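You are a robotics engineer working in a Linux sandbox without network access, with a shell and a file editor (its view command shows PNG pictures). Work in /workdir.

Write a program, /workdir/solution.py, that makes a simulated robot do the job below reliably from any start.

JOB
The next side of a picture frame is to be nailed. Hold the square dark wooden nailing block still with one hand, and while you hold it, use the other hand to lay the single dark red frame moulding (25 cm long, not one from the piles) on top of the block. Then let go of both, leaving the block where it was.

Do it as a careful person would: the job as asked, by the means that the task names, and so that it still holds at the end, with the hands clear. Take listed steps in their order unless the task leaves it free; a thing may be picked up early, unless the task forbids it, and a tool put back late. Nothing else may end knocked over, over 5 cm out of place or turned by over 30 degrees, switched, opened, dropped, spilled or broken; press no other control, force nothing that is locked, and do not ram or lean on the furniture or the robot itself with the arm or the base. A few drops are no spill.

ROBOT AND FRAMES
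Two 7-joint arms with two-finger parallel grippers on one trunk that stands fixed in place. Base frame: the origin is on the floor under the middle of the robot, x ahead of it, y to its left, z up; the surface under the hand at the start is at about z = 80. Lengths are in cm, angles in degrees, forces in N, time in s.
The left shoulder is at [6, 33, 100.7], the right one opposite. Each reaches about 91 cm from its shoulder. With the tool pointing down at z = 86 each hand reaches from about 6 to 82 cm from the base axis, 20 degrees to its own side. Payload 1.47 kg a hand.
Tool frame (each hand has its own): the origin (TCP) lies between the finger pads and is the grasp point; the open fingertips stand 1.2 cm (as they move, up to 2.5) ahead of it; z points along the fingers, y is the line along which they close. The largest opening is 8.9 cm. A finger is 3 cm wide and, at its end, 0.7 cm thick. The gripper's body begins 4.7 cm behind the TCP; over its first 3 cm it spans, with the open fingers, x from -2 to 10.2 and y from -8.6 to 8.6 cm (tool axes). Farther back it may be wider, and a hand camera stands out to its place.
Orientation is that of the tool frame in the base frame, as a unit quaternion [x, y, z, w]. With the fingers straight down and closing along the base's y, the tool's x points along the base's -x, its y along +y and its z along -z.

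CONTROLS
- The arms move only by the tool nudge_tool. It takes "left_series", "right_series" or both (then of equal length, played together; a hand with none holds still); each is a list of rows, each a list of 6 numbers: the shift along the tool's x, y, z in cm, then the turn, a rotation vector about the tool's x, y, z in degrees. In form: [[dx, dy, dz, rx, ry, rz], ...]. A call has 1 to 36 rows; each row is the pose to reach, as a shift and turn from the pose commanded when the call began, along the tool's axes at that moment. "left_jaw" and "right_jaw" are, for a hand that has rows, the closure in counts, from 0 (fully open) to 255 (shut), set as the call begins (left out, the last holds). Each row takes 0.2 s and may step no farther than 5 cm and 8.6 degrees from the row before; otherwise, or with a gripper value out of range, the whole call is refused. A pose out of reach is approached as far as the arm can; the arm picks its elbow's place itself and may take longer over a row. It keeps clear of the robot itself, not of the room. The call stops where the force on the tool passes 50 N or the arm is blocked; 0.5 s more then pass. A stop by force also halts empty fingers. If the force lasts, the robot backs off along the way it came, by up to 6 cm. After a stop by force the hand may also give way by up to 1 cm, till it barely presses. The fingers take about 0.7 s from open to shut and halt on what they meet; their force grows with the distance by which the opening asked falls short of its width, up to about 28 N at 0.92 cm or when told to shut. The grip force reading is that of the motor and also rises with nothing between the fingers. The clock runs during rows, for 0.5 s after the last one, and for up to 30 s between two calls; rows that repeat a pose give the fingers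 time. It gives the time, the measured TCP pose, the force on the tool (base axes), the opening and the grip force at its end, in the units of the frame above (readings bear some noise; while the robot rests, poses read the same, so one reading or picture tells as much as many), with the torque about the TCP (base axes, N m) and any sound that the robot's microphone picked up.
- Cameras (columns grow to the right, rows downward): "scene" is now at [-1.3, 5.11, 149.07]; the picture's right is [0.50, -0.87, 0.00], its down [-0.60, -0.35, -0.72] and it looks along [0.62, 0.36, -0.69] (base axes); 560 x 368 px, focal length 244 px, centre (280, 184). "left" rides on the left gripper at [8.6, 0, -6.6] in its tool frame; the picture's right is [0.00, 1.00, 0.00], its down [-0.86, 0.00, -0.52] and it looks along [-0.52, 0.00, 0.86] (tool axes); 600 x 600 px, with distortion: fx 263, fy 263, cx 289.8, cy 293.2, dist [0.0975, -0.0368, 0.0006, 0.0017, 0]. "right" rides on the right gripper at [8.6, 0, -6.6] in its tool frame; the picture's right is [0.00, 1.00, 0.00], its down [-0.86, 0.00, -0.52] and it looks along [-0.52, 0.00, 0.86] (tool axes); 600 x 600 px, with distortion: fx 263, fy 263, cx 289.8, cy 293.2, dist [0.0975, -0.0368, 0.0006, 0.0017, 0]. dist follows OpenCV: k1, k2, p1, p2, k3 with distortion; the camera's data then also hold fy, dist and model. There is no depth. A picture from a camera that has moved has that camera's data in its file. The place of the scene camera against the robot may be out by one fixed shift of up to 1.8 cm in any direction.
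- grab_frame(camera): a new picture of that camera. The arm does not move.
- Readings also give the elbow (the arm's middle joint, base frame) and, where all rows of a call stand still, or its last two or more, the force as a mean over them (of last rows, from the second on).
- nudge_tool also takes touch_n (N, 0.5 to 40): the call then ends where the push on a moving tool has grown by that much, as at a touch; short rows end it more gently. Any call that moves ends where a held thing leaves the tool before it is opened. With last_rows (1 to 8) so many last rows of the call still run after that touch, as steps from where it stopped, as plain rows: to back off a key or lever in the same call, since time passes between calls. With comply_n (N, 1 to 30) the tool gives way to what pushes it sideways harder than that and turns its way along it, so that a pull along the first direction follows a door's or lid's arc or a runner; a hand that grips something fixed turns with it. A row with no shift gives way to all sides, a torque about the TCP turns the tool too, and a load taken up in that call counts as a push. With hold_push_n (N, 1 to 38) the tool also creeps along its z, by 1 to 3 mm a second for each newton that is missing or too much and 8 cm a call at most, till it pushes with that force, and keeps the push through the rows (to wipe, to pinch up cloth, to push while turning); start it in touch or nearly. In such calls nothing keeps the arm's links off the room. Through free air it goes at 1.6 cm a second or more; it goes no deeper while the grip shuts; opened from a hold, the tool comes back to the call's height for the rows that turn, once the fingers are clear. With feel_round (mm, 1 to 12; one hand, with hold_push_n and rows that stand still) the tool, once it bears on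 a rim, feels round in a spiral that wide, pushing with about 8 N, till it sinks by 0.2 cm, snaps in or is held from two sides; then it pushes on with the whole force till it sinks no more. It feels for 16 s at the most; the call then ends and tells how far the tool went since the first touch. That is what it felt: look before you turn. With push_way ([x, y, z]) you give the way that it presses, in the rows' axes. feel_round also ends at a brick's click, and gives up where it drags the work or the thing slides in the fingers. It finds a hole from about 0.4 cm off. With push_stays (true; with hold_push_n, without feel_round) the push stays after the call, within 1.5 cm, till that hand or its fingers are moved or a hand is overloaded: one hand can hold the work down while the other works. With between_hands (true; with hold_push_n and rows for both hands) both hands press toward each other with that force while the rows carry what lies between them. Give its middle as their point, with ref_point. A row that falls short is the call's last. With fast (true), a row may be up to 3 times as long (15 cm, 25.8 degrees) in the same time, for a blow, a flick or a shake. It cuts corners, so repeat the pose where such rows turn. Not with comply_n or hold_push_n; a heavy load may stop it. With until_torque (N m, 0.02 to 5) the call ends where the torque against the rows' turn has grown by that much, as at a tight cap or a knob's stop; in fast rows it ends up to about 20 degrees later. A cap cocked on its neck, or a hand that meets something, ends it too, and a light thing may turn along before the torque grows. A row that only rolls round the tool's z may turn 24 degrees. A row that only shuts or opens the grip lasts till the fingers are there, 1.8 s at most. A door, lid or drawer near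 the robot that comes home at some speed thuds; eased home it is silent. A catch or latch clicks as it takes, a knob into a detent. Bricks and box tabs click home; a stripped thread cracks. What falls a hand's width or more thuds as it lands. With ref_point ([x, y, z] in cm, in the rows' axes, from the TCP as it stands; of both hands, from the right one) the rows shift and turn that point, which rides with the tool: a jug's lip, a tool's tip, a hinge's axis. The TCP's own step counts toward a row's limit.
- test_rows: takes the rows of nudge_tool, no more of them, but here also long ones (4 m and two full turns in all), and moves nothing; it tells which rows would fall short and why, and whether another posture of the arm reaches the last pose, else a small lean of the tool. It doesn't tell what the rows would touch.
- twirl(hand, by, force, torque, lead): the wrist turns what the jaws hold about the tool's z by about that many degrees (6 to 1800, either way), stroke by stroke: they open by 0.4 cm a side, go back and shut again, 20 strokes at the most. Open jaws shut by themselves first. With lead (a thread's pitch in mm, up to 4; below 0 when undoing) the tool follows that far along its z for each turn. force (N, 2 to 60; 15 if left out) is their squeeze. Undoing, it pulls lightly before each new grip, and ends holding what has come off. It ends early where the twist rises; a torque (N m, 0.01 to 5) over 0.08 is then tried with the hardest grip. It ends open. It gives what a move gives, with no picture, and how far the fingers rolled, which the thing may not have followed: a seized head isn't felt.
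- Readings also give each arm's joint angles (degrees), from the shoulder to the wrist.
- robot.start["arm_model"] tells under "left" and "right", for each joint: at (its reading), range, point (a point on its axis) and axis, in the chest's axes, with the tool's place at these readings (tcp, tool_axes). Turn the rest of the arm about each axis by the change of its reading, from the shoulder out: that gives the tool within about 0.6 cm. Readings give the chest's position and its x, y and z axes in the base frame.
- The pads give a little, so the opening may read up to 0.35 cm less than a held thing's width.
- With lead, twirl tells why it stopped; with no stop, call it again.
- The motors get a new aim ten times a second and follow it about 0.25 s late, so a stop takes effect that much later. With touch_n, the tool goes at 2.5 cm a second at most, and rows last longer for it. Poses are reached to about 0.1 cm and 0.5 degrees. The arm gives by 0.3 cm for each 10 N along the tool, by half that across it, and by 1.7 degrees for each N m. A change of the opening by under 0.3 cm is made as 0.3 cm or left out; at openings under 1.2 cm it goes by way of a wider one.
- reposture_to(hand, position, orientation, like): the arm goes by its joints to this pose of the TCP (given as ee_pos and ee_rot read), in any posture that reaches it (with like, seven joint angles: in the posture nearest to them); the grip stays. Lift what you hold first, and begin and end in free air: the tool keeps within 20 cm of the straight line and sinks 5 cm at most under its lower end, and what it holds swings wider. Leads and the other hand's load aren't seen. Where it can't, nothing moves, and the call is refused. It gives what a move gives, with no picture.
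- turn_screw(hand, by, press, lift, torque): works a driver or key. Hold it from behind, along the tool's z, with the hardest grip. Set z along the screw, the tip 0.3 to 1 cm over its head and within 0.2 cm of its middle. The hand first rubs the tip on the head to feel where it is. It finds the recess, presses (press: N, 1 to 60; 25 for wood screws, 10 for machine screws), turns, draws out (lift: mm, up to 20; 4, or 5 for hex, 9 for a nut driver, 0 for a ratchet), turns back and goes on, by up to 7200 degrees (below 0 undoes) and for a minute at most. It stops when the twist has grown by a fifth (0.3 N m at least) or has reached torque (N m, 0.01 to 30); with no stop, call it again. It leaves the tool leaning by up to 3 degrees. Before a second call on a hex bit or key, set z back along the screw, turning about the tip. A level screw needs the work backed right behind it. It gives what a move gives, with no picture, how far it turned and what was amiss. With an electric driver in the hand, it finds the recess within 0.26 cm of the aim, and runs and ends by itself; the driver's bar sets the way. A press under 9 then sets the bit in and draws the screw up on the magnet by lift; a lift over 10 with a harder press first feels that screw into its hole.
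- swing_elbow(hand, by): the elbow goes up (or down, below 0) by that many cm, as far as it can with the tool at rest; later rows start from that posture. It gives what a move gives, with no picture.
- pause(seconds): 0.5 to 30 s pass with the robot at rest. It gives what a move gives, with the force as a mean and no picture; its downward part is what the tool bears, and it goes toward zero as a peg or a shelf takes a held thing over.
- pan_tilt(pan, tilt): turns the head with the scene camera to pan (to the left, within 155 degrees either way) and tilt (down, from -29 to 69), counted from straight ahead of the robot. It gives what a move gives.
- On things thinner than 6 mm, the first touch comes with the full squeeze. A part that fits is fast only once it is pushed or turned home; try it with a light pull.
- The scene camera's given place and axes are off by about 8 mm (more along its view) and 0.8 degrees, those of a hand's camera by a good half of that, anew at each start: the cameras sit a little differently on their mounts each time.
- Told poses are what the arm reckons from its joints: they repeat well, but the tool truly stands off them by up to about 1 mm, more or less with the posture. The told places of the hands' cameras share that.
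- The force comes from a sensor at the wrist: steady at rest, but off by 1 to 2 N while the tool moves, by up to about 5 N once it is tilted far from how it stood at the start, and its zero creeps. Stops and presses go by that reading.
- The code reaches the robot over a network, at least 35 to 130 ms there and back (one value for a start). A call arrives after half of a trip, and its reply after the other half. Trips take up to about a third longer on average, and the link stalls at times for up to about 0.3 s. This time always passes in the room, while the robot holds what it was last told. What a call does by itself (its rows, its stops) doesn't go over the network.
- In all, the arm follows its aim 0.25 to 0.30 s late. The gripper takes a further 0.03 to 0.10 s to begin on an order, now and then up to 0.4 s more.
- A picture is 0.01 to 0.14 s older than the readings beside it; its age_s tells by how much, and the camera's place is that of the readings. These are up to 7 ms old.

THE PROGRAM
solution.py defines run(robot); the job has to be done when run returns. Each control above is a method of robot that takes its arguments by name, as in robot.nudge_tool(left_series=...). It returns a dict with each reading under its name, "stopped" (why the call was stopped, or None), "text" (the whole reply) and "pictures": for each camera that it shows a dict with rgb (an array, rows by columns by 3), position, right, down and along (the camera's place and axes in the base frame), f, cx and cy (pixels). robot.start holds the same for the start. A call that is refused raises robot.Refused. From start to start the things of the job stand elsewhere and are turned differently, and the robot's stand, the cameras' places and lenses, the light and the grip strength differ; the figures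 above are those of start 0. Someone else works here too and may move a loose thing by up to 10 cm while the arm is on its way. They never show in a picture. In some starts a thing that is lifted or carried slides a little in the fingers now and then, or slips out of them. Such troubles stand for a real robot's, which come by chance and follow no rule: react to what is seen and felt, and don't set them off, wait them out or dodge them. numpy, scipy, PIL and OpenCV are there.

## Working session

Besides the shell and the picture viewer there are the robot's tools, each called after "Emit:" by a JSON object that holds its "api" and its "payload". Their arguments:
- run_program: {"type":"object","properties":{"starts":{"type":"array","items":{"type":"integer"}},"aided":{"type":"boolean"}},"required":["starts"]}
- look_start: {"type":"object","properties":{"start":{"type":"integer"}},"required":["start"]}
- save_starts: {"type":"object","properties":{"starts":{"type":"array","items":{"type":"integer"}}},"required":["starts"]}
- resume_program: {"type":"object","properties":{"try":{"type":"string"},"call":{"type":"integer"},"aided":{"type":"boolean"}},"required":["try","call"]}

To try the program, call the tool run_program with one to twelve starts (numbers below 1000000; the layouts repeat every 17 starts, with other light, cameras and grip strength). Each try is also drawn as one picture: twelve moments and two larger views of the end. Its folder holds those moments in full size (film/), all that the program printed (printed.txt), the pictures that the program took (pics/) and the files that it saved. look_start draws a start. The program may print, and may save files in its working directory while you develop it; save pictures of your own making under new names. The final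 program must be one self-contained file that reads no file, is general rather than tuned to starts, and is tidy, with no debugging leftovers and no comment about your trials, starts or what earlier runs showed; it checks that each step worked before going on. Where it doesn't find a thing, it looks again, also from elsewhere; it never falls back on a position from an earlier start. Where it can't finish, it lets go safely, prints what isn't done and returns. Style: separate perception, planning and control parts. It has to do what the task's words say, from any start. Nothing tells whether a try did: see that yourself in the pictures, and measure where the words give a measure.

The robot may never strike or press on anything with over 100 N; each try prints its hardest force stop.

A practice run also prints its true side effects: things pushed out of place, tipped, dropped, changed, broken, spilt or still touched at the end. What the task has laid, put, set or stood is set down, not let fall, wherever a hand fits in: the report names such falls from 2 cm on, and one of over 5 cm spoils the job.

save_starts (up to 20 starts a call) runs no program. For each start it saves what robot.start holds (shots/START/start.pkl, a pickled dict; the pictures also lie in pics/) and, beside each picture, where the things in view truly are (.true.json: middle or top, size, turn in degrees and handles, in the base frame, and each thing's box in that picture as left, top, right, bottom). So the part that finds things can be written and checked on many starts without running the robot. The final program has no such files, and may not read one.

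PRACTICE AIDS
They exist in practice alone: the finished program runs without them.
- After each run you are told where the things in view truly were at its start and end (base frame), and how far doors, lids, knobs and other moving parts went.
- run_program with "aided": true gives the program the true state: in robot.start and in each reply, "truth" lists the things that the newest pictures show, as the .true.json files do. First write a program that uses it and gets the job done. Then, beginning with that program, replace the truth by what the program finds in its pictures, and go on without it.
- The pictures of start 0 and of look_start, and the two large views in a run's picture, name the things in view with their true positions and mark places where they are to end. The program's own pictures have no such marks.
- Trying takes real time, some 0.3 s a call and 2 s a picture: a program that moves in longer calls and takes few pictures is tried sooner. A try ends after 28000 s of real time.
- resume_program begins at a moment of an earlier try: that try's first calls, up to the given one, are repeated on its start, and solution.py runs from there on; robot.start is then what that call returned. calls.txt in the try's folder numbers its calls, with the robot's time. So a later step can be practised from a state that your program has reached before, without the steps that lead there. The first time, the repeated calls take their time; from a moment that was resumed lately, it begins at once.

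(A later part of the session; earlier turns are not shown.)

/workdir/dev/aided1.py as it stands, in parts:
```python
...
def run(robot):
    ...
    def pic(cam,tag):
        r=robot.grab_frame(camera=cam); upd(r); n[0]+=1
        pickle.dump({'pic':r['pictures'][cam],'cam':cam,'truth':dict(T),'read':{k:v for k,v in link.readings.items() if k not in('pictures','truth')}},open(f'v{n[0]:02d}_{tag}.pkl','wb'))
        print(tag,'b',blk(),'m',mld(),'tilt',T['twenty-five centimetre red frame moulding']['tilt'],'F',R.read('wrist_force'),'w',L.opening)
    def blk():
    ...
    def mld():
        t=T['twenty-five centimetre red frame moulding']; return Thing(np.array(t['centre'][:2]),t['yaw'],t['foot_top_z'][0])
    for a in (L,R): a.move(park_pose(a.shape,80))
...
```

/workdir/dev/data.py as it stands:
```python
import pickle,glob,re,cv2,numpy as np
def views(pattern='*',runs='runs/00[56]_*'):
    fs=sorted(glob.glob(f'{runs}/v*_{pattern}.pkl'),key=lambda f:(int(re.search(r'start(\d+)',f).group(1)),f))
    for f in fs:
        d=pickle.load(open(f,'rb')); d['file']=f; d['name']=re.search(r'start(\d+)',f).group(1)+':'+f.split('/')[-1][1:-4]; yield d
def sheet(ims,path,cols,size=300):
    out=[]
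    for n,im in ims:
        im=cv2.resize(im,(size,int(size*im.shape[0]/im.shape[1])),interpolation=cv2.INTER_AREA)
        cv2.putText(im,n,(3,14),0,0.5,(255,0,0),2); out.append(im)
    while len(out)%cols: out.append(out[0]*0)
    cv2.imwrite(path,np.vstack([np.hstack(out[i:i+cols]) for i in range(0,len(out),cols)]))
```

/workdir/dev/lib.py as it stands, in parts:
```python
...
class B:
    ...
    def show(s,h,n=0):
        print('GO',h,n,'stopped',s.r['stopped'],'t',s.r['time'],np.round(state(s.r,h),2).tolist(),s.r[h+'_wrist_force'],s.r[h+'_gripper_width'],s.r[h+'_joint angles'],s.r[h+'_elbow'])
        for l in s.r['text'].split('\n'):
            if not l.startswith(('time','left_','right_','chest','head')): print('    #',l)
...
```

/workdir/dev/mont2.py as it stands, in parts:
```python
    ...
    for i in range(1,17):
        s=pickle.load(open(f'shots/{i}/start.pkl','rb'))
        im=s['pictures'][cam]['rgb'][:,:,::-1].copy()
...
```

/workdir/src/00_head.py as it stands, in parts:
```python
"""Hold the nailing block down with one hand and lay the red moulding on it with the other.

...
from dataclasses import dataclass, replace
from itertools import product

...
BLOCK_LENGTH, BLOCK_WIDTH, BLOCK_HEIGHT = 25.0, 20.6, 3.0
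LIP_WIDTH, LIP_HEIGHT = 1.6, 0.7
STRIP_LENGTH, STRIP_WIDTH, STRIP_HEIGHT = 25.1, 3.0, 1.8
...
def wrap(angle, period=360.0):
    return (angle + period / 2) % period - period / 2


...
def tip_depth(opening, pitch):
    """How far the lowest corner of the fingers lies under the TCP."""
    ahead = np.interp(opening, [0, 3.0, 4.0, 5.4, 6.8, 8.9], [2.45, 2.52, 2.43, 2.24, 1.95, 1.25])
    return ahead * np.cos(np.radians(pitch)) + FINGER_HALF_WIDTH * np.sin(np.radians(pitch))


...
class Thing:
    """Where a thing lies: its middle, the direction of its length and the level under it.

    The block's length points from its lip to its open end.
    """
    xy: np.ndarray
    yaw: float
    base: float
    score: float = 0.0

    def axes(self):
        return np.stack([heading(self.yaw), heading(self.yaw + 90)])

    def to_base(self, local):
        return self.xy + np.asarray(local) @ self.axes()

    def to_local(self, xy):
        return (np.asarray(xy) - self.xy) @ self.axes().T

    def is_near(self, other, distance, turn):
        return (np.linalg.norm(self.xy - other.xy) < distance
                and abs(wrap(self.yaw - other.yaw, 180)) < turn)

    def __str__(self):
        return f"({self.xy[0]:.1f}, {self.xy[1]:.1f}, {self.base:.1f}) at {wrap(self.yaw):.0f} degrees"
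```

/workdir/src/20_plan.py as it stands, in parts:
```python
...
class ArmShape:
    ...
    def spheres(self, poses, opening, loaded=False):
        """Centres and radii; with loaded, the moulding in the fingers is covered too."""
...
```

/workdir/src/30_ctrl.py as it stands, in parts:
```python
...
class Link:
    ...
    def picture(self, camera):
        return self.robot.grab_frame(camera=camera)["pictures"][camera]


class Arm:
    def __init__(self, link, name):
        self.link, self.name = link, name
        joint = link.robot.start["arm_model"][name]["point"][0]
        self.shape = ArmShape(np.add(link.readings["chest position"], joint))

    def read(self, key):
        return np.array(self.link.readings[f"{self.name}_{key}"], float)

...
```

View /workdir/dev/v.png

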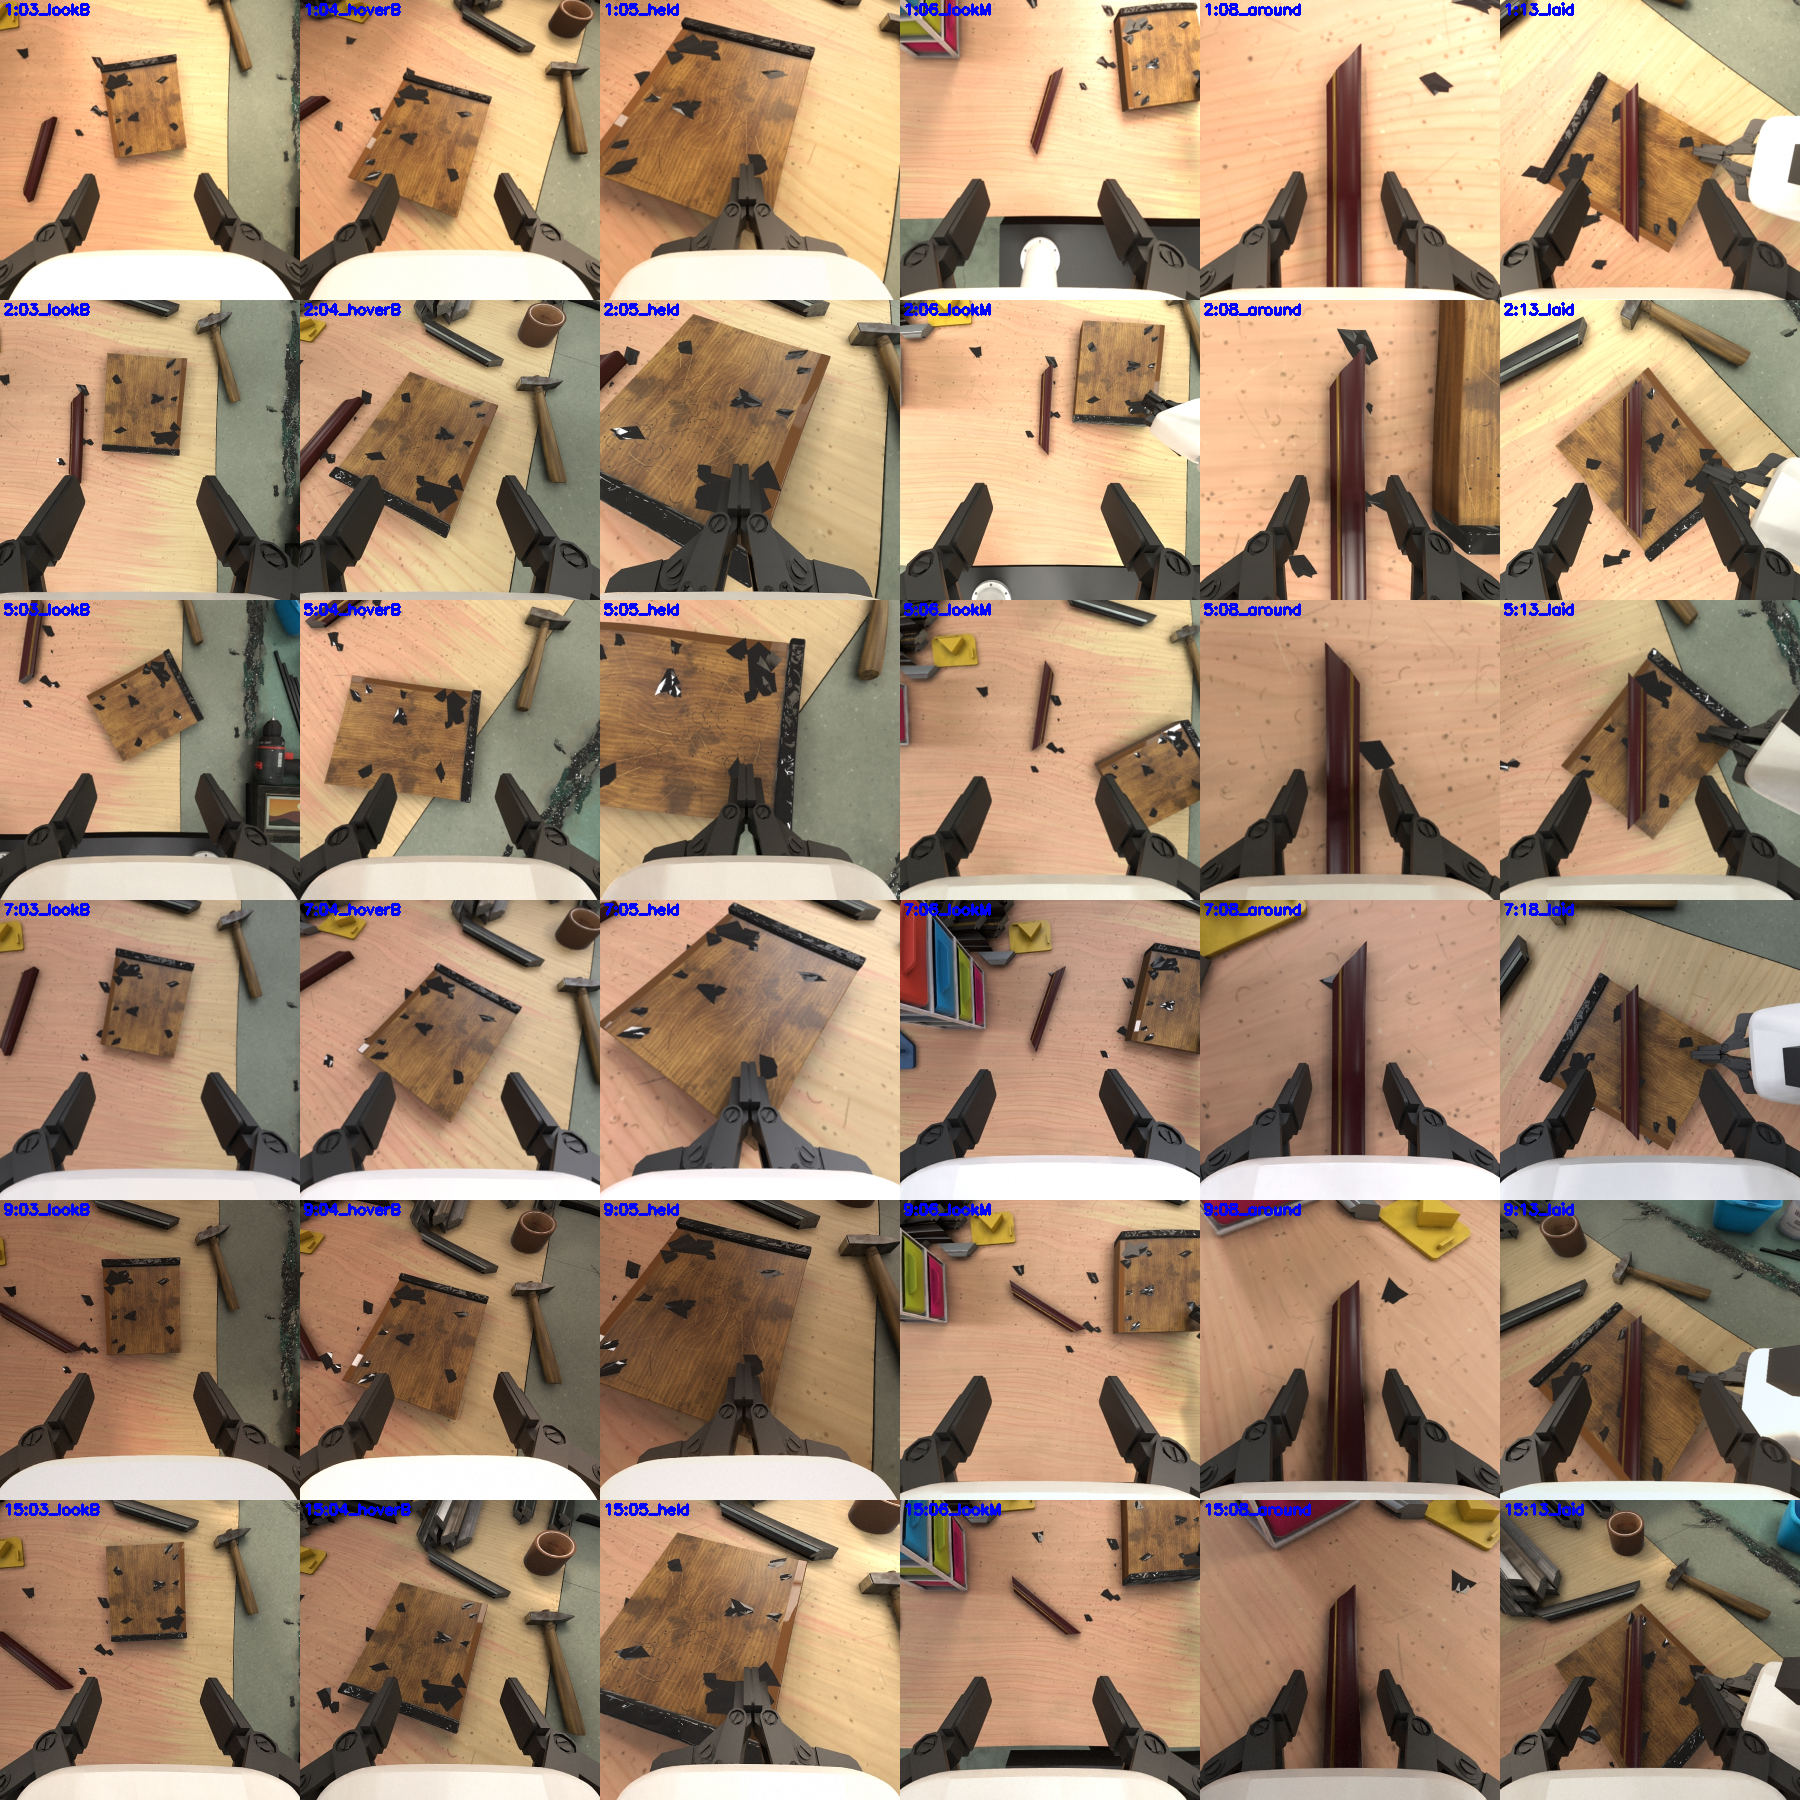

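```bash
cd /workdir; python3 - <<'E'
s=open('src/00_head.py').read()
s=s.replace('''    """Where a thing lies: its middle, the direction of its length and the level under it.

    The block's length points from its lip to its open end.
    """
    xy: np.ndarray
    yaw: float
    base: float
    score: float = 0.0
''','''    """Where a thing lies: its middle, the direction of its length and the level under it.

    The block's length points from its lip to its open end. With a slope, the end that
    the length points to is the higher one.
    """
    xy: np.ndarray
    yaw: float
    base: float
    slope: float = 0.0
    score: float = 0.0
''')
s=s.replace('''    def is_near(self''','''    def place(self, points):
        """Points given along, across and above the thing's underside, in the base frame."""
        rise = points[:, 0] * np.sin(np.radians(self.slope))
        return np.column_stack([self.to_base(points[:, :2]), self.base + rise + points[:, 2]])

    def is_near(self''')
open('src/00_head.py','w').write(s)
E
cat > src/10_see.py <<'E'

# ----------------------------------------------------------------------------- perception

WORK_MIDDLE, WORK_HALF = np.array([62.0, 0.0]), np.array([33.0, 60.0])

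BLOCK_CORNERS = np.array(
    [*product((-BLOCK_LENGTH / 2, BLOCK_LENGTH / 2), (-BLOCK_WIDTH / 2, BLOCK_WIDTH / 2), (0, BLOCK_HEIGHT)),
     *product((-BLOCK_LENGTH / 2, LIP_WIDTH - BLOCK_LENGTH / 2), (-BLOCK_WIDTH / 2, BLOCK_WIDTH / 2),
              (BLOCK_HEIGHT + LIP_HEIGHT,))])
STRIP_PROFILE = ((1.5, 0.0), (1.5, 1.3), (0.8, STRIP_HEIGHT), (-1.5, 1.0), (-1.5, 0.0))
STRIP_CORNERS = np.array([(end * (STRIP_LENGTH / 2 - STRIP_WIDTH / 2 + across), across, height)
                          for end in (-1, 1) for across, height in STRIP_PROFILE])

# Weights on the logarithms of red, green and blue.
GREEN = np.array([0.0, 1.0, 0.0])
WINE = np.array([1.0, -2.0, 1.0])
OCHRE = np.array([1.0, 0.0, -1.0])
STRIP_TINT = np.array([0.5, -2.0, 0.5])
BLOCK_TINT = np.array([0.3, 0.0, -1.3])


def box(xs, ys, zs):
    return np.array(list(product(xs, ys, zs)), float)


def own_hand_parts(opening):
    """Convex parts of a hand that its own camera sees, in the tool frame."""
    tip, inner = tip_depth(opening, 0) + 0.2, opening / 2 - 0.3
    parts = [box((-3, 4.0), (-12, 12), (-6, -4.6))]
    for side in (-1, 1):
        end = box((-1.8, 1.8), side * np.array([inner, inner + 1.4]), (tip,))
        root = box((-1.8, 2.0), side * np.array([inner, inner + 3.0]), (tip - 5,))
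        knuckle = box((-1.8, 2.0), side * np.array([inner, inner + 6.5]), (-5.5,))
        parts += [np.vstack([end, root]), np.vstack([root, knuckle])]
    return parts


class View:
    """An undistorted picture as logarithms of colour, NaN wherever the robot is in the way."""

    def __init__(self, picture, hidden_parts):
        lens = np.array([[picture["f"], 0, picture["cx"]],
                         [0, picture.get("fy", picture["f"]), picture["cy"]], [0, 0, 1]], float)
        rgb = np.asarray(picture["rgb"], np.float32)
        distortion = np.asarray(picture.get("dist", np.zeros(5)), float)
        maps = cv2.initUndistortRectifyMap(lens, distortion, None, lens, rgb.shape[1::-1], cv2.CV_32FC1)
        self.eye = np.asarray(picture["position"], float)
        self.matrix = lens @ np.array([picture["right"], picture["down"], picture["along"]], float)
        self.colour = self.lookup(np.log(cv2.GaussianBlur(rgb, (0, 0), 0.8) + 10), *maps)
        self.colour[self.covered_by(hidden_parts)] = np.nan

    @staticmethod
    def lookup(image, columns, rows):
        return cv2.remap(image, columns, rows, cv2.INTER_LINEAR, borderValue=(np.nan,) * 4)

    def project(self, points):
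        rays = (points - self.eye) @ self.matrix.T
        return rays[..., :2] / np.maximum(rays[..., 2:], 0.5), rays[..., 2] > 0.5

    def covered_by(self, parts):
        mask = np.zeros(self.colour.shape[:2], np.uint8)
        for part in parts:
            pixels, ahead = self.project(part)
            if ahead.sum() >= 3:
                cv2.fillConvexPoly(mask, cv2.convexHull(pixels[ahead].astype(np.int32)), 1)
        return mask > 0

    def sample(self, points, image=None):
        """The picture (or an image laid over it) at a two-dimensional array of points."""
        pixels, ahead = self.project(points)
        pixels = np.where(ahead[..., None], pixels, -10).astype(np.float32)
        return self.lookup(self.colour if image is None else image, pixels[..., 0], pixels[..., 1])

    def patch(self, thing, along, across, height):
        """The colours seen on a grid of points on a thing, one to a row."""
        colours = self.sample(thing.place(box(along, across, (height,)))[None])[0]
        return colours[np.isfinite(colours[:, 0])]


def level_grid(middle, half_cells, cell, z):
    xs, ys = (middle[k] + cell * np.arange(-half_cells[k], half_cells[k] + 1) for k in (0, 1))
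    return np.stack(np.broadcast_arrays(xs[:, None], ys[None, :], z), axis=-1)


@dataclass(frozen=True)
class Model:
    """A thing's corners, the height at which its outline shows and the tint that sets it off."""
    corners: np.ndarray
    rim: float
    tint: np.ndarray
    spacing: float

    def outline(self, thing, eye):
        """Points on the outline, as cast from the eye onto the rim's level, and their normals."""
        points = self.place_on_rim(thing, eye)
        hull = cv2.convexHull(points.astype(np.float32))[:, 0].astype(float)
        edges = np.roll(hull, -1, axis=0) - hull
        lengths = np.linalg.norm(edges, axis=1)
        starts = np.cumsum(lengths) - lengths
        stations = np.arange(self.spacing / 2, lengths.sum(), self.spacing)
        edge = np.searchsorted(starts, stations) - 1
        along = edges[edge] / lengths[edge, None]
        return hull[edge] + along * (stations - starts[edge])[:, None], along[:, ::-1] * [1, -1]

    def place_on_rim(self, thing, eye):
        points = thing.place(self.corners)
        if eye is None:
            return points[:, :2] - thing.xy
        scale = (eye[2] - thing.base - self.rim) / (eye[2] - points[:, 2:])
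        return eye[:2] + (points[:, :2] - eye[:2]) * scale - thing.xy


BLOCK = Model(BLOCK_CORNERS, 2.5, BLOCK_TINT, 1.8)
STRIP = Model(STRIP_CORNERS, 1.0, STRIP_TINT, 1.0)


def match(view, model, guesses, half, cell, step, perspective=True):
    """Slides each guess's outline over the view; yields the best fits, apart from one another.

    A fit's score is the mean contrast, from -1 to 1, between points step inside and outside it.
    """
    first = guesses[0]
    window = np.ceil(np.broadcast_to(half, 2) / cell).astype(int)
    border = int((np.linalg.norm(model.corners[:, :2], axis=1).max() + step + 8) / cell)
    image = view.sample(level_grid(first.xy, window + border, cell, first.base + model.rim))
    image = image @ model.tint.astype(np.float32)
    size = 2 * window + 1

    def shifted(offset):
        row, column = border + np.clip(np.rint(offset / cell).astype(int), -border, border)
        return image[row:row + size[0], column:column + size[1]]

    scores = []
    for guess in guesses:
        points, normals = model.outline(guess, view.eye if perspective else None)
        contrast = np.array([shifted(p - step * n) - shifted(p + step * n) for p, n in zip(points, normals)])
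        seen = np.isfinite(contrast).mean(axis=0)
        total = np.nan_to_num(contrast / np.sqrt(contrast ** 2 + 0.25)).mean(axis=0)
        scores.append(np.where(seen > 0.3, total / (0.15 + 0.85 * seen), -1.0))
    scores = np.array(scores)
    while scores.max() > 0:
        index, row, column = np.unravel_index(np.argmax(scores), scores.shape)
        yield replace(guesses[index], xy=first.xy + cell * ([row, column] - window),
                      score=float(scores[index, row, column]))
        apart = int(3.0 / cell)
        scores[:, max(row - apart, 0):row + apart + 1, max(column - apart, 0):column + apart + 1] = -1


def candidates(view, model, base, near, radius):
    """Rough fits at any angle, round a place or, without one, all over the bench."""
    middle, half = (WORK_MIDDLE, WORK_HALF) if near is None else (near, radius)
    guesses = [Thing(np.asarray(middle, float), yaw, base) for yaw in range(0, 180, 5)]
    return islice(match(view, model, guesses, half, 0.7, 1.2, perspective=False), 4)


def refine(view, model, thing, rest=lambda thing: thing):
    """Fits the outline closely, either way round; rest gives a guess its height and slope."""
    for half, cell, step, turns in ((3.0, 0.25, 0.7, np.arange(-6, 6.1, 1.5)),
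                                    (1.0, 0.12, 0.35, np.arange(-1.5, 1.6, 0.5))):
        thing = rest(thing)
        guesses = [replace(thing, yaw=thing.yaw + turn + flip, slope=thing.slope * (-1 if flip else 1))
                   for turn in turns for flip in (0, 180)]
        thing = next(match(view, model, guesses, half, cell, step), replace(thing, score=0.0))
    return rest(thing)


def typical(colours, weights):
    return np.median(colours @ weights) if len(colours) >= 5 else np.nan


def face_lip(view, block, earlier):
    """Turns the block's length so that it points away from the black lip."""
    across = np.linspace(-8, 8, 17)
    wood = typical(view.patch(block, np.linspace(-8, 8, 9), across, BLOCK_HEIGHT), OCHRE + GREEN)
    ends = [view.patch(block, end * np.array([11.4, 11.7, 12.0]), across, BLOCK_HEIGHT + 0.3) for end in (-1, 1)]
    blackness = np.nan_to_num([wood - typical(end, OCHRE + GREEN) for end in ends], nan=0.5)
    flip = blackness[1] > blackness[0]
    if earlier is not None and abs(blackness[1] - blackness[0]) < 0.4:
        flip = abs(wrap(block.yaw - earlier.yaw)) > 90
    return replace(block, yaw=wrap(block.yaw + 180 * flip))


def block_is_wooden(view, block):
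    top = view.patch(block, np.linspace(-10, 10, 15), np.linspace(-8.5, 8.5, 15), BLOCK_HEIGHT)
    return typical(top, OCHRE) > 0.55 and typical(top, WINE) < 0.05


def find_block(view, table, earlier=None, radius=13.0):
    fits = [refine(view, BLOCK, rough)
            for rough in candidates(view, BLOCK, table, earlier and earlier.xy, radius)]
    fits = [fit for fit in fits if fit.score > 0.45 and block_is_wooden(view, fit)]
    return face_lip(view, max(fits, key=lambda fit: fit.score), earlier) if fits else None


def rest_strip(strip, block):
    """Gives the moulding the height and slope that it has on the bench, on the block or leaning."""
    stations = np.linspace(-1, 1, 45) * (STRIP_LENGTH / 2 - 2.0)
    local = block.to_local(strip.to_base(np.outer(stations, [1, 0])))
    over = stations[np.all(np.abs(local) < [BLOCK_LENGTH / 2, BLOCK_WIDTH / 2], axis=1)]
    if not len(over):
        return replace(strip, base=block.base, slope=0.0)
    edge = over[np.argmin(np.abs(over))]
    if abs(edge) < 0.1:
        return replace(strip, base=block.base + BLOCK_HEIGHT, slope=0.0)
    rise = BLOCK_HEIGHT / (STRIP_LENGTH / 2 + abs(edge))
    return replace(strip, base=block.base + rise * STRIP_LENGTH / 2,
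                   slope=np.sign(edge) * np.degrees(np.arcsin(rise)))


def strip_is_red_and_single(view, strip):
    """It has to be wine red, and darker than what lies along either side of it."""
    along = np.linspace(-9, 9, 37)
    body = view.patch(strip, along, (0.2, 0.6, 1.0), 1.5)
    sides = [view.patch(strip, along, side * np.array([3.5, 4.5]), 0.0) for side in (-1, 1)]
    lighter = np.array([typical(side, GREEN) for side in sides]) - typical(body, GREEN)
    return typical(body, WINE) - typical(np.vstack(sides), WINE) > 0.15 and not np.any(lighter < 0.15)


def find_strip(view, block, earlier=None, radius=13.0):
    base = block.base + 1.0 if earlier is None else earlier.base
    fits = [refine(view, STRIP, rough, lambda strip: rest_strip(strip, block))
            for rough in candidates(view, STRIP, base, earlier and earlier.xy, radius)]
    fits = [fit for fit in fits if fit.score > 0.5 and strip_is_red_and_single(view, fit)]
    return max(fits, key=lambda fit: fit.score, default=None)

E
sed -i 's/^from itertools import product/from itertools import islice, product/' src/00_head.py
cat > dev/evalp.py <<'E'
import sys,time,json; sys.path.insert(0,'dev')
from data import *
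exec(''.join(open(f'src/{n}.py').read() for n in ('00_head','10_see','20_plan','30_ctrl')))
class FL:
    def __init__(s,read):
        s.readings=read; s.robot=s; s.start={'arm_model':{'left':{'point':[[6,33,0]]},'right':{'point':[[6,-33,0]]}}}
DIRS=np.array([d for d in product((-1,0,1),repeat=3) if any(d)],float); DIRS/=np.linalg.norm(DIRS,axis=1)[:,None]
def mkview(d):
    l=FL(d['read']); a=Arm(l,d['cam']); o=Arm(l,'left' if d['cam']=='right' else 'right')
    parts=[a.read('ee_pos')+p@a.axes.T for p in own_hand_parts(a.opening)]
    parts+=[c+DIRS*(r+0.8) for c,r in zip(*o.spheres())]
    return View(d['pic'],parts)
def tr(d):
    T=d['truth']; t=T['nailing block']; b=Thing(np.array(t['centre'][:2]),t['yaw']-90,80.)
    t=T['twenty-five centimetre red frame moulding']; return b,Thing(np.array(t['centre'][:2]),t['yaw'],t['foot_top_z'][0])
def starts(rng=range(17)):
    for i in rng:
        s=pickle.load(open(f'shots/{i}/start.pkl','rb')); T={}
        for c in ('scene','left','right'):
            for t in json.load(open(f'shots/{i}/pics/000_{c}.true.json'))['things']:
                if 'centre' in t: T[t['name']]=t
        for c in ('left','right'): yield dict(pic=s['pictures'][c],cam=c,truth=T,read=s,name=f'{i}:start{c[0].upper()}')
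def draw(v,things):
    im=np.nan_to_num(np.exp(v.colour)-10).clip(0,255).astype(np.uint8)[:,:,::-1].copy()
    for m,t in things:
        if t is not None: cv2.polylines(im,[cv2.convexHull(v.project(t.place(m.corners))[0].astype(np.int32))],True,(0,255,0),1)
    return im
def ev(ds,kind,near,tag,show=None):
    R=[];bad=[];t0=time.time()
    for d in ds:
        v=mkview(d); b,m=tr(d)
        if kind=='b': f=find_block(v,80.,replace(b,xy=b.xy+[3,-2],yaw=b.yaw+180) if near else None); t=b
        else: f=find_strip(v,b,replace(m,xy=m.xy+[3,-2]) if near else None); t=m
        if show is not None: show.append((d['name'],draw(v,[(BLOCK if kind=='b' else STRIP,f)])))
        if f is None: bad.append(d['name']+' none'); continue
        e=t.to_local(f.xy); ey=wrap(f.yaw-t.yaw,360 if kind=='b' else 180)
        if np.linalg.norm(e)>1.5 or abs(ey)>4: bad.append(f"{d['name']} e={e.round(1)} {ey:.0f} s={f.score:.2f}")
        else: R.append([*e,ey,f.score])
    R=np.array(R).reshape(-1,4); n=len(R)+len(bad)
    print(f'{tag} {kind} n={n} t={(time.time()-t0)/max(n,1):.2f}', *(['mean',R.mean(0).round(2),'max',np.abs(R[:,:3]).max(0).round(2),'minscore',R[:,3].min().round(2)] if len(R) else []),bad,flush=True)
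if __name__=='__main__':
    for tag,kind,near in (('lookB','b',0),('hoverB','b',1),('held','b',1),('aboveR','b',1),('laidR','b',1),('end','b',1),('lookM','m',0),('hoverM','m',1),('around','m',1),('laid','m',1),('end','m',1)):
        ev(views(tag),kind,near,tag)
    ev([d for d in starts() if d['cam']=='right'],'b',0,'start'); ev([d for d in starts() if d['cam']=='left'],'m',0,'start')
E
python3 dev/evalp.py
```

```text
lookB b n=14 t=0.32 mean [ 0.12 -0.09  0.38  0.64] max [0.83 0.71 1.  ] minscore 0.56 ['7:03_lookB none', '10:03_lookB none']
hoverB b n=14 t=0.21 mean [0.15 0.07 0.32 0.62] max [0.96 0.9  2.  ] minscore 0.49 ['7:04_hoverB none', '10:04_hoverB none', '15:04_hoverB none']
held b n=14 t=0.22 mean [-0.34  0.22 -0.07  0.62] max [0.96 0.92 2.  ] minscore 0.54 ['1:05_held e=[1.4 1.5] 1 s=0.52', '3:05_held e=[0.9 0.1] -179 s=0.46', '5:05_held e=[-2.1  3.4] 91 s=0.67', '7:05_held none', '8:05_held e=[1.7 1.5] 0 s=0.55', '10:05_held none', '15:05_held none']
aboveR b n=14 t=0.22 mean [ 0.17 -0.11  0.38  0.56] max [0.77 0.67 1.5 ] minscore 0.51 ['1:11_aboveR e=[-0.2 -0.5] 178 s=0.48', '2:11_aboveR e=[-3.   2.6] -92 s=0.48', '3:11_aboveR none', '4:13_aboveR e=[-2.5  2.2] -91 s=0.49', '5:11_aboveR e=[-2.1  3.3] 90 s=0.53', '6:11_aboveR none', '9:11_aboveR none', '10:15_aboveR none', '12:11_aboveR none', '15:11_aboveR none']
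laidR b n=14 t=0.23 mean [-0.03 -0.3   0.17  0.61] max [1.29 0.61 1.5 ] minscore 0.56 ['2:14_laidR e=[2.6 2.6] -92 s=0.52', '3:14_laidR none', '5:14_laidR e=[-2.2  3.4] -89 s=0.64', '6:14_laidR e=[8.9 3.1] 116 s=0.51', '7:19_laidR none', '8:16_laidR e=[-1.1 -2.6] -90 s=0.51', '10:18_laidR none', '15:14_laidR none']
end b n=14 t=0.23 mean [ 0.07 -0.03  0.38  0.65] max [0.65 0.68 1.5 ] minscore 0.55 ['7:20_end none', '10:19_end none']
lookM m n=17 t=0.35 mean [ 0.03 -0.04 -0.03  0.89] max [0.9 0.6 1. ] minscore 0.86 []
hoverM m n=19 t=0.23 mean [0.06 0.11 0.13 0.9 ] max [0.77 0.7  1.  ] minscore 0.86 []
around m n=19 t=0.24 mean [0.12 0.07 0.37 0.84] max [1.37 1.1  3.5 ] minscore 0.7 []
laid m n=14 t=0.24 mean [-0.14  0.04  0.42  0.76] max [0.97 0.79 1.5 ] minscore 0.69 ['10:17_laid e=[-3.2 -0.1] 0 s=0.72']
end m n=14 t=0.24 mean [ 0.05  0.08 -0.07  0.76] max [1.16 0.76 1.  ] minscore 0.64 []
start b n=17 t=0.36 mean [-0.46  0.27  0.14  0.62] max [1.45 0.55 1.  ] minscore 0.48 ['1:startR none', '2:startR none', '3:startR none', '4:startR none', '7:startR none', '9:startR none', '10:startR none', '11:startR e=[0.4 1.7] 0 s=0.64', '15:startR none', '16:startR none']
start m n=17 t=0.36 mean [ 0.03 -0.09 -0.08  0.8 ] max [1.25 0.75 1.5 ] minscore 0.7 ['5:startL none', '11:startL none', '15:startL e=[24.8 10. ] 21 s=0.60', '16:startL e=[-1.1 -1.5] 0 s=0.72']
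```

```bash
cd /workdir; cat > dev/st.py <<'E'
import sys; sys.path.insert(0,'dev')
from evalp import *
np.set_printoptions(precision=2,suppress=True,linewidth=200)
for tag in ('lookB','held'):
  for d in views(tag):
    v=mkview(d); b,m=tr(d)
    top=v.patch(b,np.linspace(-10,10,15),np.linspace(-8.5,8.5,15),3)
    out=np.vstack([v.patch(b,np.linspace(-12,12,15),(-13,13),3),v.patch(b,(-15,15),np.linspace(-10,10,15),3)])
    lip=v.patch(b,(-11.4,-11.7,-12),np.linspace(-8,8,17),3.5)
    f=lambda c: np.array([typical(c,w) for w in (GREEN,OCHRE,WINE)])
    print(d['name'],'top',f(top),'out-top',f(out)-f(top),'lip-top',f(lip)-f(top),'dRGB',np.median(out,0)-np.median(top,0))
E
python3 dev/st.py; python3 - <<'E'
import sys; sys.path.insert(0,'dev')
from evalp import *
sh=[]
for s in (1,2,3,5,10,15):
    for t in ('held','aboveR','laidR'):
        d=next(views(t,f'runs/00[56]_start{s}')); v=mkview(d); b,m=tr(d); sh.append((d['name'],draw(v,[(BLOCK,b)])))
sheet(sh,'dev/v.png',6,300)
E
```

```text
0:03_lookB top [ 4.87  0.89 -0.18] out-top [ 0.5  -0.49  0.07] lip-top [-0.53 -0.55  0.22] dRGB [0.28 0.5  0.76]
1:03_lookB top [ 4.88  0.81 -0.11] out-top [ 0.53 -0.34 -0.02] lip-top [-0.38 -0.5   0.13] dRGB [0.34 0.53 0.68]
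2:03_lookB top [ 4.73  0.66 -0.1 ] out-top [ 0.51 -0.22  0.09] lip-top [-0.85 -0.58  0.08] dRGB [0.41 0.51 0.66]
3:03_lookB top [ 4.62  0.78 -0.05] out-top [ 0.48 -0.22  0.11] lip-top [-0.77 -0.6   0.08] dRGB [0.41 0.48 0.66]
4:03_lookB top [ 4.67  0.65 -0.09] out-top [ 0.52 -0.21  0.1 ] lip-top [-0.88 -0.58  0.08] dRGB [0.43 0.52 0.68]
5:03_lookB top [ 4.7   0.68 -0.08] out-top [ 0.49 -0.26 -0.02] lip-top [-0.76 -0.59  0.07] dRGB [0.42 0.49 0.66]
6:03_lookB top [ 4.67  0.71 -0.12] out-top [ 0.54 -0.24  0.09] lip-top [-0.69 -0.6   0.08] dRGB [0.42 0.54 0.68]
7:03_lookB top [4.62 0.51 0.  ] out-top [ 0.47 -0.13  0.06] lip-top [-0.87 -0.49  0.04] dRGB [0.42 0.47 0.59]
8:03_lookB top [ 4.77  0.85 -0.07] out-top [ 0.57 -0.27 -0.06] lip-top [ 0.18 -0.3   0.07] dRGB [0.41 0.57 0.69]
9:03_lookB top [ 4.31  0.73 -0.03] out-top [ 0.58 -0.19 -0.05] lip-top [-0.16 -0.48  0.06] dRGB [0.45 0.58 0.67]
10:03_lookB top [ 4.6   0.54 -0.07] out-top [ 0.5  -0.21  0.11] lip-top [-0.85 -0.58  0.06] dRGB [0.45 0.5  0.66]
11:03_lookB top [ 4.47  0.77 -0.05] out-top [ 0.46 -0.18  0.08] lip-top [-0.69 -0.51  0.06] dRGB [0.42 0.46 0.61]
12:03_lookB top [ 4.68  0.64 -0.05] out-top [ 0.51 -0.18  0.1 ] lip-top [-0.87 -0.56  0.07] dRGB [0.46 0.51 0.66]
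15:03_lookB top [ 4.54  0.66 -0.06] out-top [ 0.44 -0.18  0.06] lip-top [-0.79 -0.54  0.08] dRGB [0.42 0.44 0.58]
0:05_held top [ 4.71  0.89 -0.15] out-top [ 0.54 -0.35  0.12] lip-top [-0.84 -0.71  0.12] dRGB [0.42 0.54 0.77]
1:05_held top [ 4.77  0.78 -0.09] out-top [ 0.54 -0.25  0.07] lip-top [ 0.46 -0.34  0.07] dRGB [0.43 0.54 0.75]
2:05_held top [ 4.8   0.65 -0.1 ] out-top [ 0.54 -0.26 -0.04] lip-top [-0.86 -0.57  0.06] dRGB [0.44 0.54 0.7 ]
3:05_held top [ 4.66  0.73 -0.03] out-top [ 0.44 -0.21  0.1 ] lip-top [-1.09 -0.54  0.07] dRGB [0.38 0.44 0.58]
4:05_held top [ 4.68  0.61 -0.08] out-top [ 0.53 -0.21 -0.04] lip-top [-0.88 -0.55  0.07] dRGB [0.46 0.53 0.67]
5:05_held top [ 4.73  0.65 -0.06] out-top [ 0.53 -0.25 -0.07] lip-top [-0.76 -0.55  0.05] dRGB [0.41 0.53 0.66]
6:05_held top [ 4.6   0.68 -0.1 ] out-top [ 0.55 -0.24 -0.05] lip-top [-0.95 -0.58  0.07] dRGB [0.46 0.55 0.69]
7:05_held top [4.83 0.43 0.02] out-top [ 0.49 -0.1  -0.05] lip-top [-1.22 -0.39  0.  ] dRGB [0.4  0.49 0.57]
8:05_held top [ 4.57  0.85 -0.05] out-top [ 0.6  -0.23 -0.03] lip-top [ 0.65 -0.27 -0.04] dRGB [0.46 0.6  0.72]
9:05_held top [ 4.36  0.69 -0.01] out-top [ 0.53 -0.16 -0.03] lip-top [ 0.3  -0.29 -0.02] dRGB [0.45 0.53 0.62]
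10:05_held top [ 4.54  0.51 -0.06] out-top [ 0.53 -0.17  0.1 ] lip-top [-0.62 -0.54  0.06] dRGB [0.46 0.53 0.64]
11:05_held top [ 4.63  0.76 -0.05] out-top [ 0.54 -0.21  0.  ] lip-top [-0.3  -0.41  0.03] dRGB [0.41 0.54 0.66]
12:05_held top [ 4.67  0.66 -0.05] out-top [ 0.63 -0.25  0.06] lip-top [-0.89 -0.6   0.06] dRGB [0.54 0.63 0.78]
15:05_held top [ 4.72  0.67 -0.06] out-top [ 0.45 -0.21  0.06] lip-top [-0.91 -0.58  0.08] dRGB [0.38 0.45 0.61]
```

View /workdir/dev/v.png

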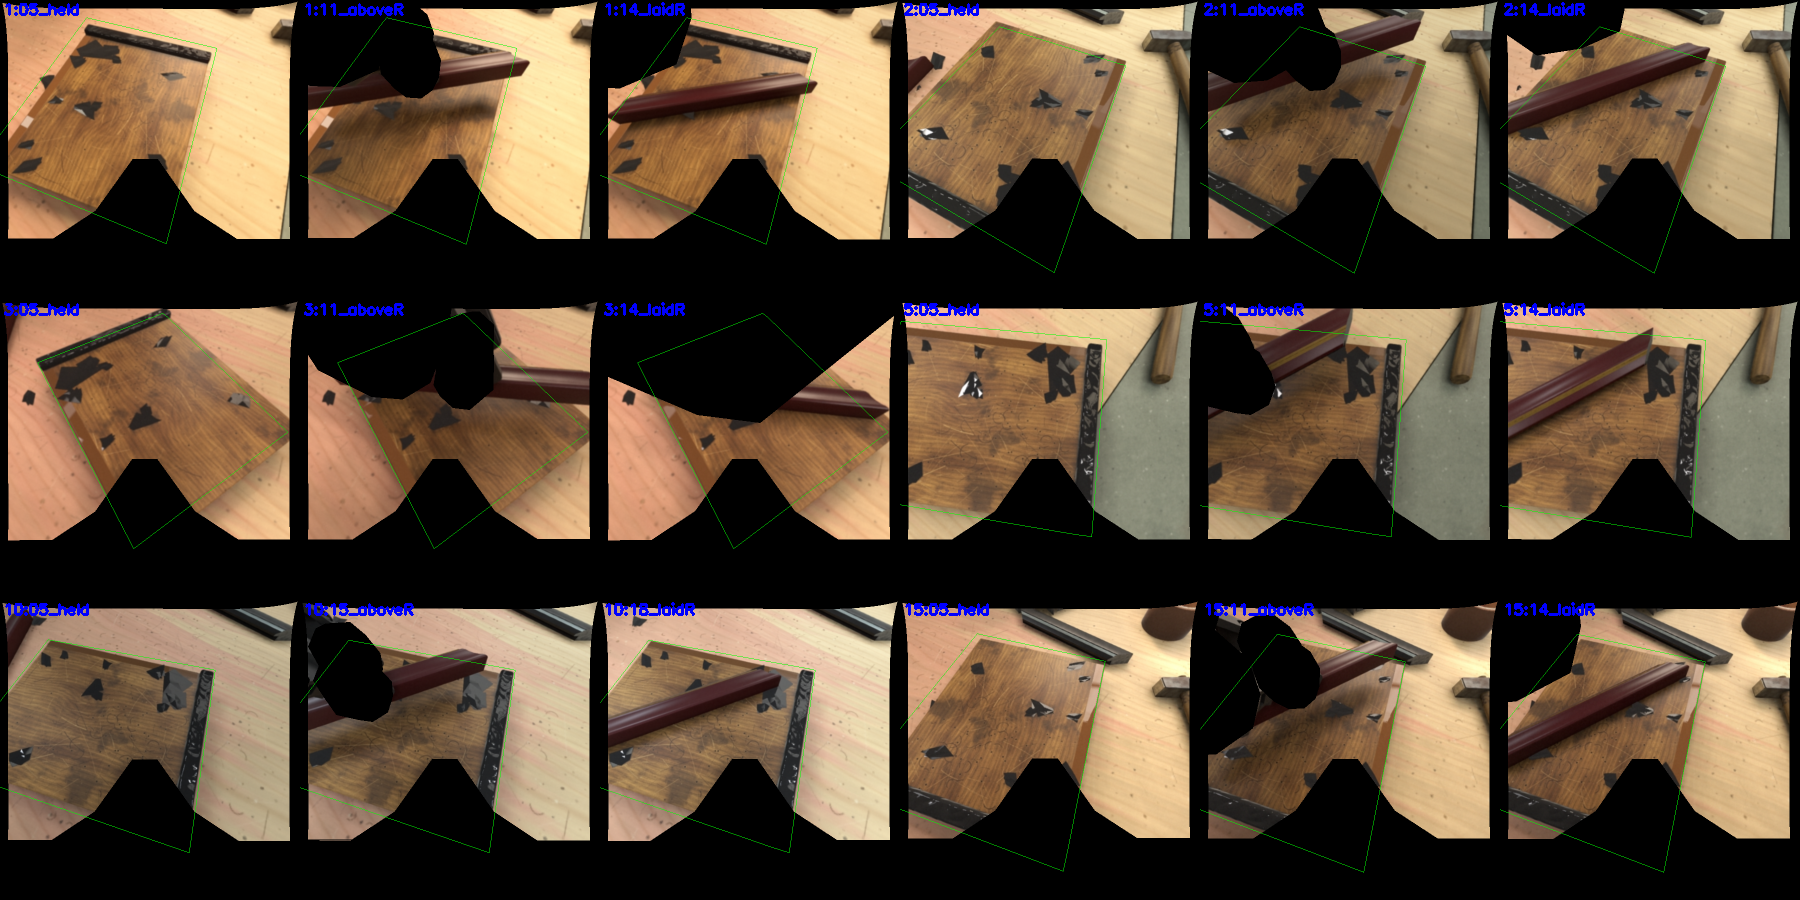

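```bash
cd /workdir; cat > dev/st.py <<'E'
import sys; sys.path.insert(0,'dev')
from evalp import *
np.set_printoptions(precision=2,suppress=True,linewidth=200)
R=[];acc=[]
for d in views('lookB'):
    v=mkview(d); b,m=tr(d)
    b=replace(b,yaw=b.yaw-0.5)
    g=box(np.arange(-15,15,.05),np.arange(-13,13,.05),(3,)); im=v.sample(b.place(g).reshape(600,520,3))
    f=im@BLOCK_TINT; acc.append(np.exp(im)-10)
    out=[]
    for ax,rng,o in ((1,slice(120,400),-15),(0,slice(150,500),-13)):
        p=np.nanmedian(f[:,rng] if ax==1 else f[rng],axis=ax); g_=np.gradient(ndimage.gaussian_filter1d(np.nan_to_num(p,nan=np.nanmin(p)),3)); n=len(p)
        out+=[o+.05*np.argmax(g_[:120]),o+.05*(n-120+np.argmin(g_[-120:]))]
    R.append(out)
R=np.array(R); print(np.median(R,0),np.median(R[:,1]-R[:,0]),np.median(R[:,3]-R[:,2]),R.std(0))
sheet([(str(i),np.nan_to_num(a)[:,:,::-1].clip(0,255).astype(np.uint8).copy()) for i,a in enumerate(acc[:4])],'dev/v.png',4,390)
E
python3 dev/st.py
```

```text
[-12.4   12.68 -10.28  10.23] 25.125 20.5 [0.5  0.38 0.24 0.44]
```

View /workdir/dev/v.png

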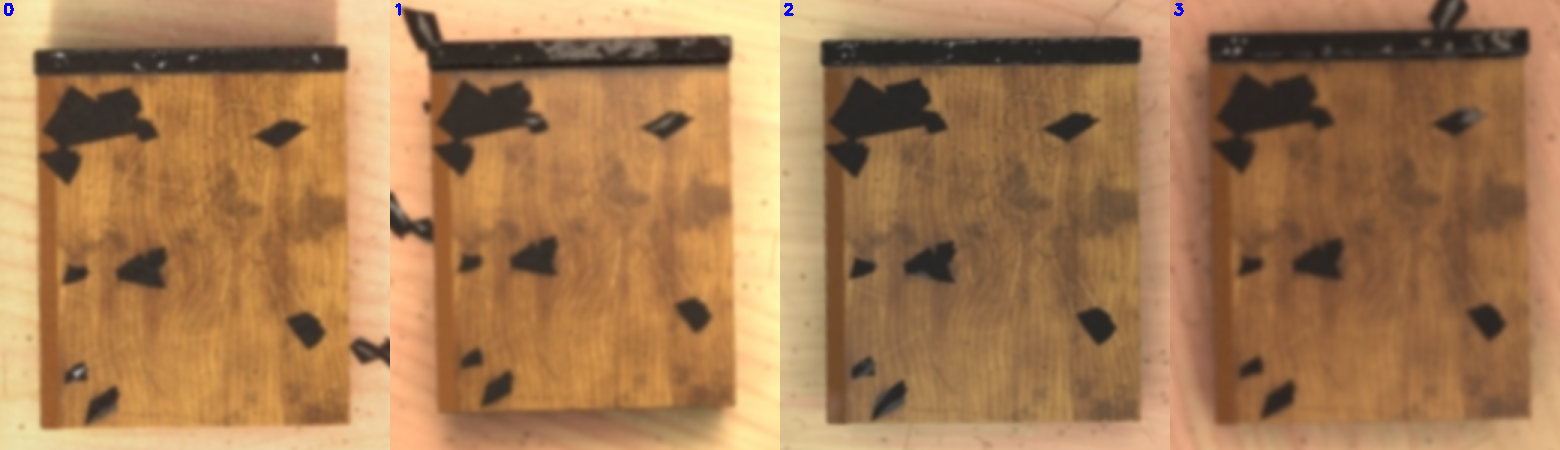

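```bash
cd /workdir; cat > dev/st.py <<'E'
import sys; sys.path.insert(0,'dev')
from evalp import *
sh=[]
for s in (0,1,3,9):
    d=next(views('parkL',f'runs/00[56]_start{s}')); v=View(d['pic'],[]); a=Arm(FL(d['read']),'left')
    im=(np.nan_to_num(np.exp(v.colour)-10).clip(0,255)/255)**0.6*255; im=cv2.resize(im.astype(np.uint8)[:,:,::-1],None,fx=2,fy=2)
    for side in (-1,1):
        P=box((-1.5,1.5),side*np.array([4.44,5.14]),(1.25,-3.5)); px=v.project(a.read('ee_pos')+P@a.axes.T)[0]*2
        for i in range(8):
            for j in (1,2,4):
                if i&j==0: cv2.line(im,tuple(px[i].astype(int)),tuple(px[i|j].astype(int)),(0,255,0),1)
    sh.append((d['name'],im[640:1040,150:1050].copy()))
sheet(sh,'dev/v.png',2,900)
E
python3 dev/st.py
```

```text
(no output)
```

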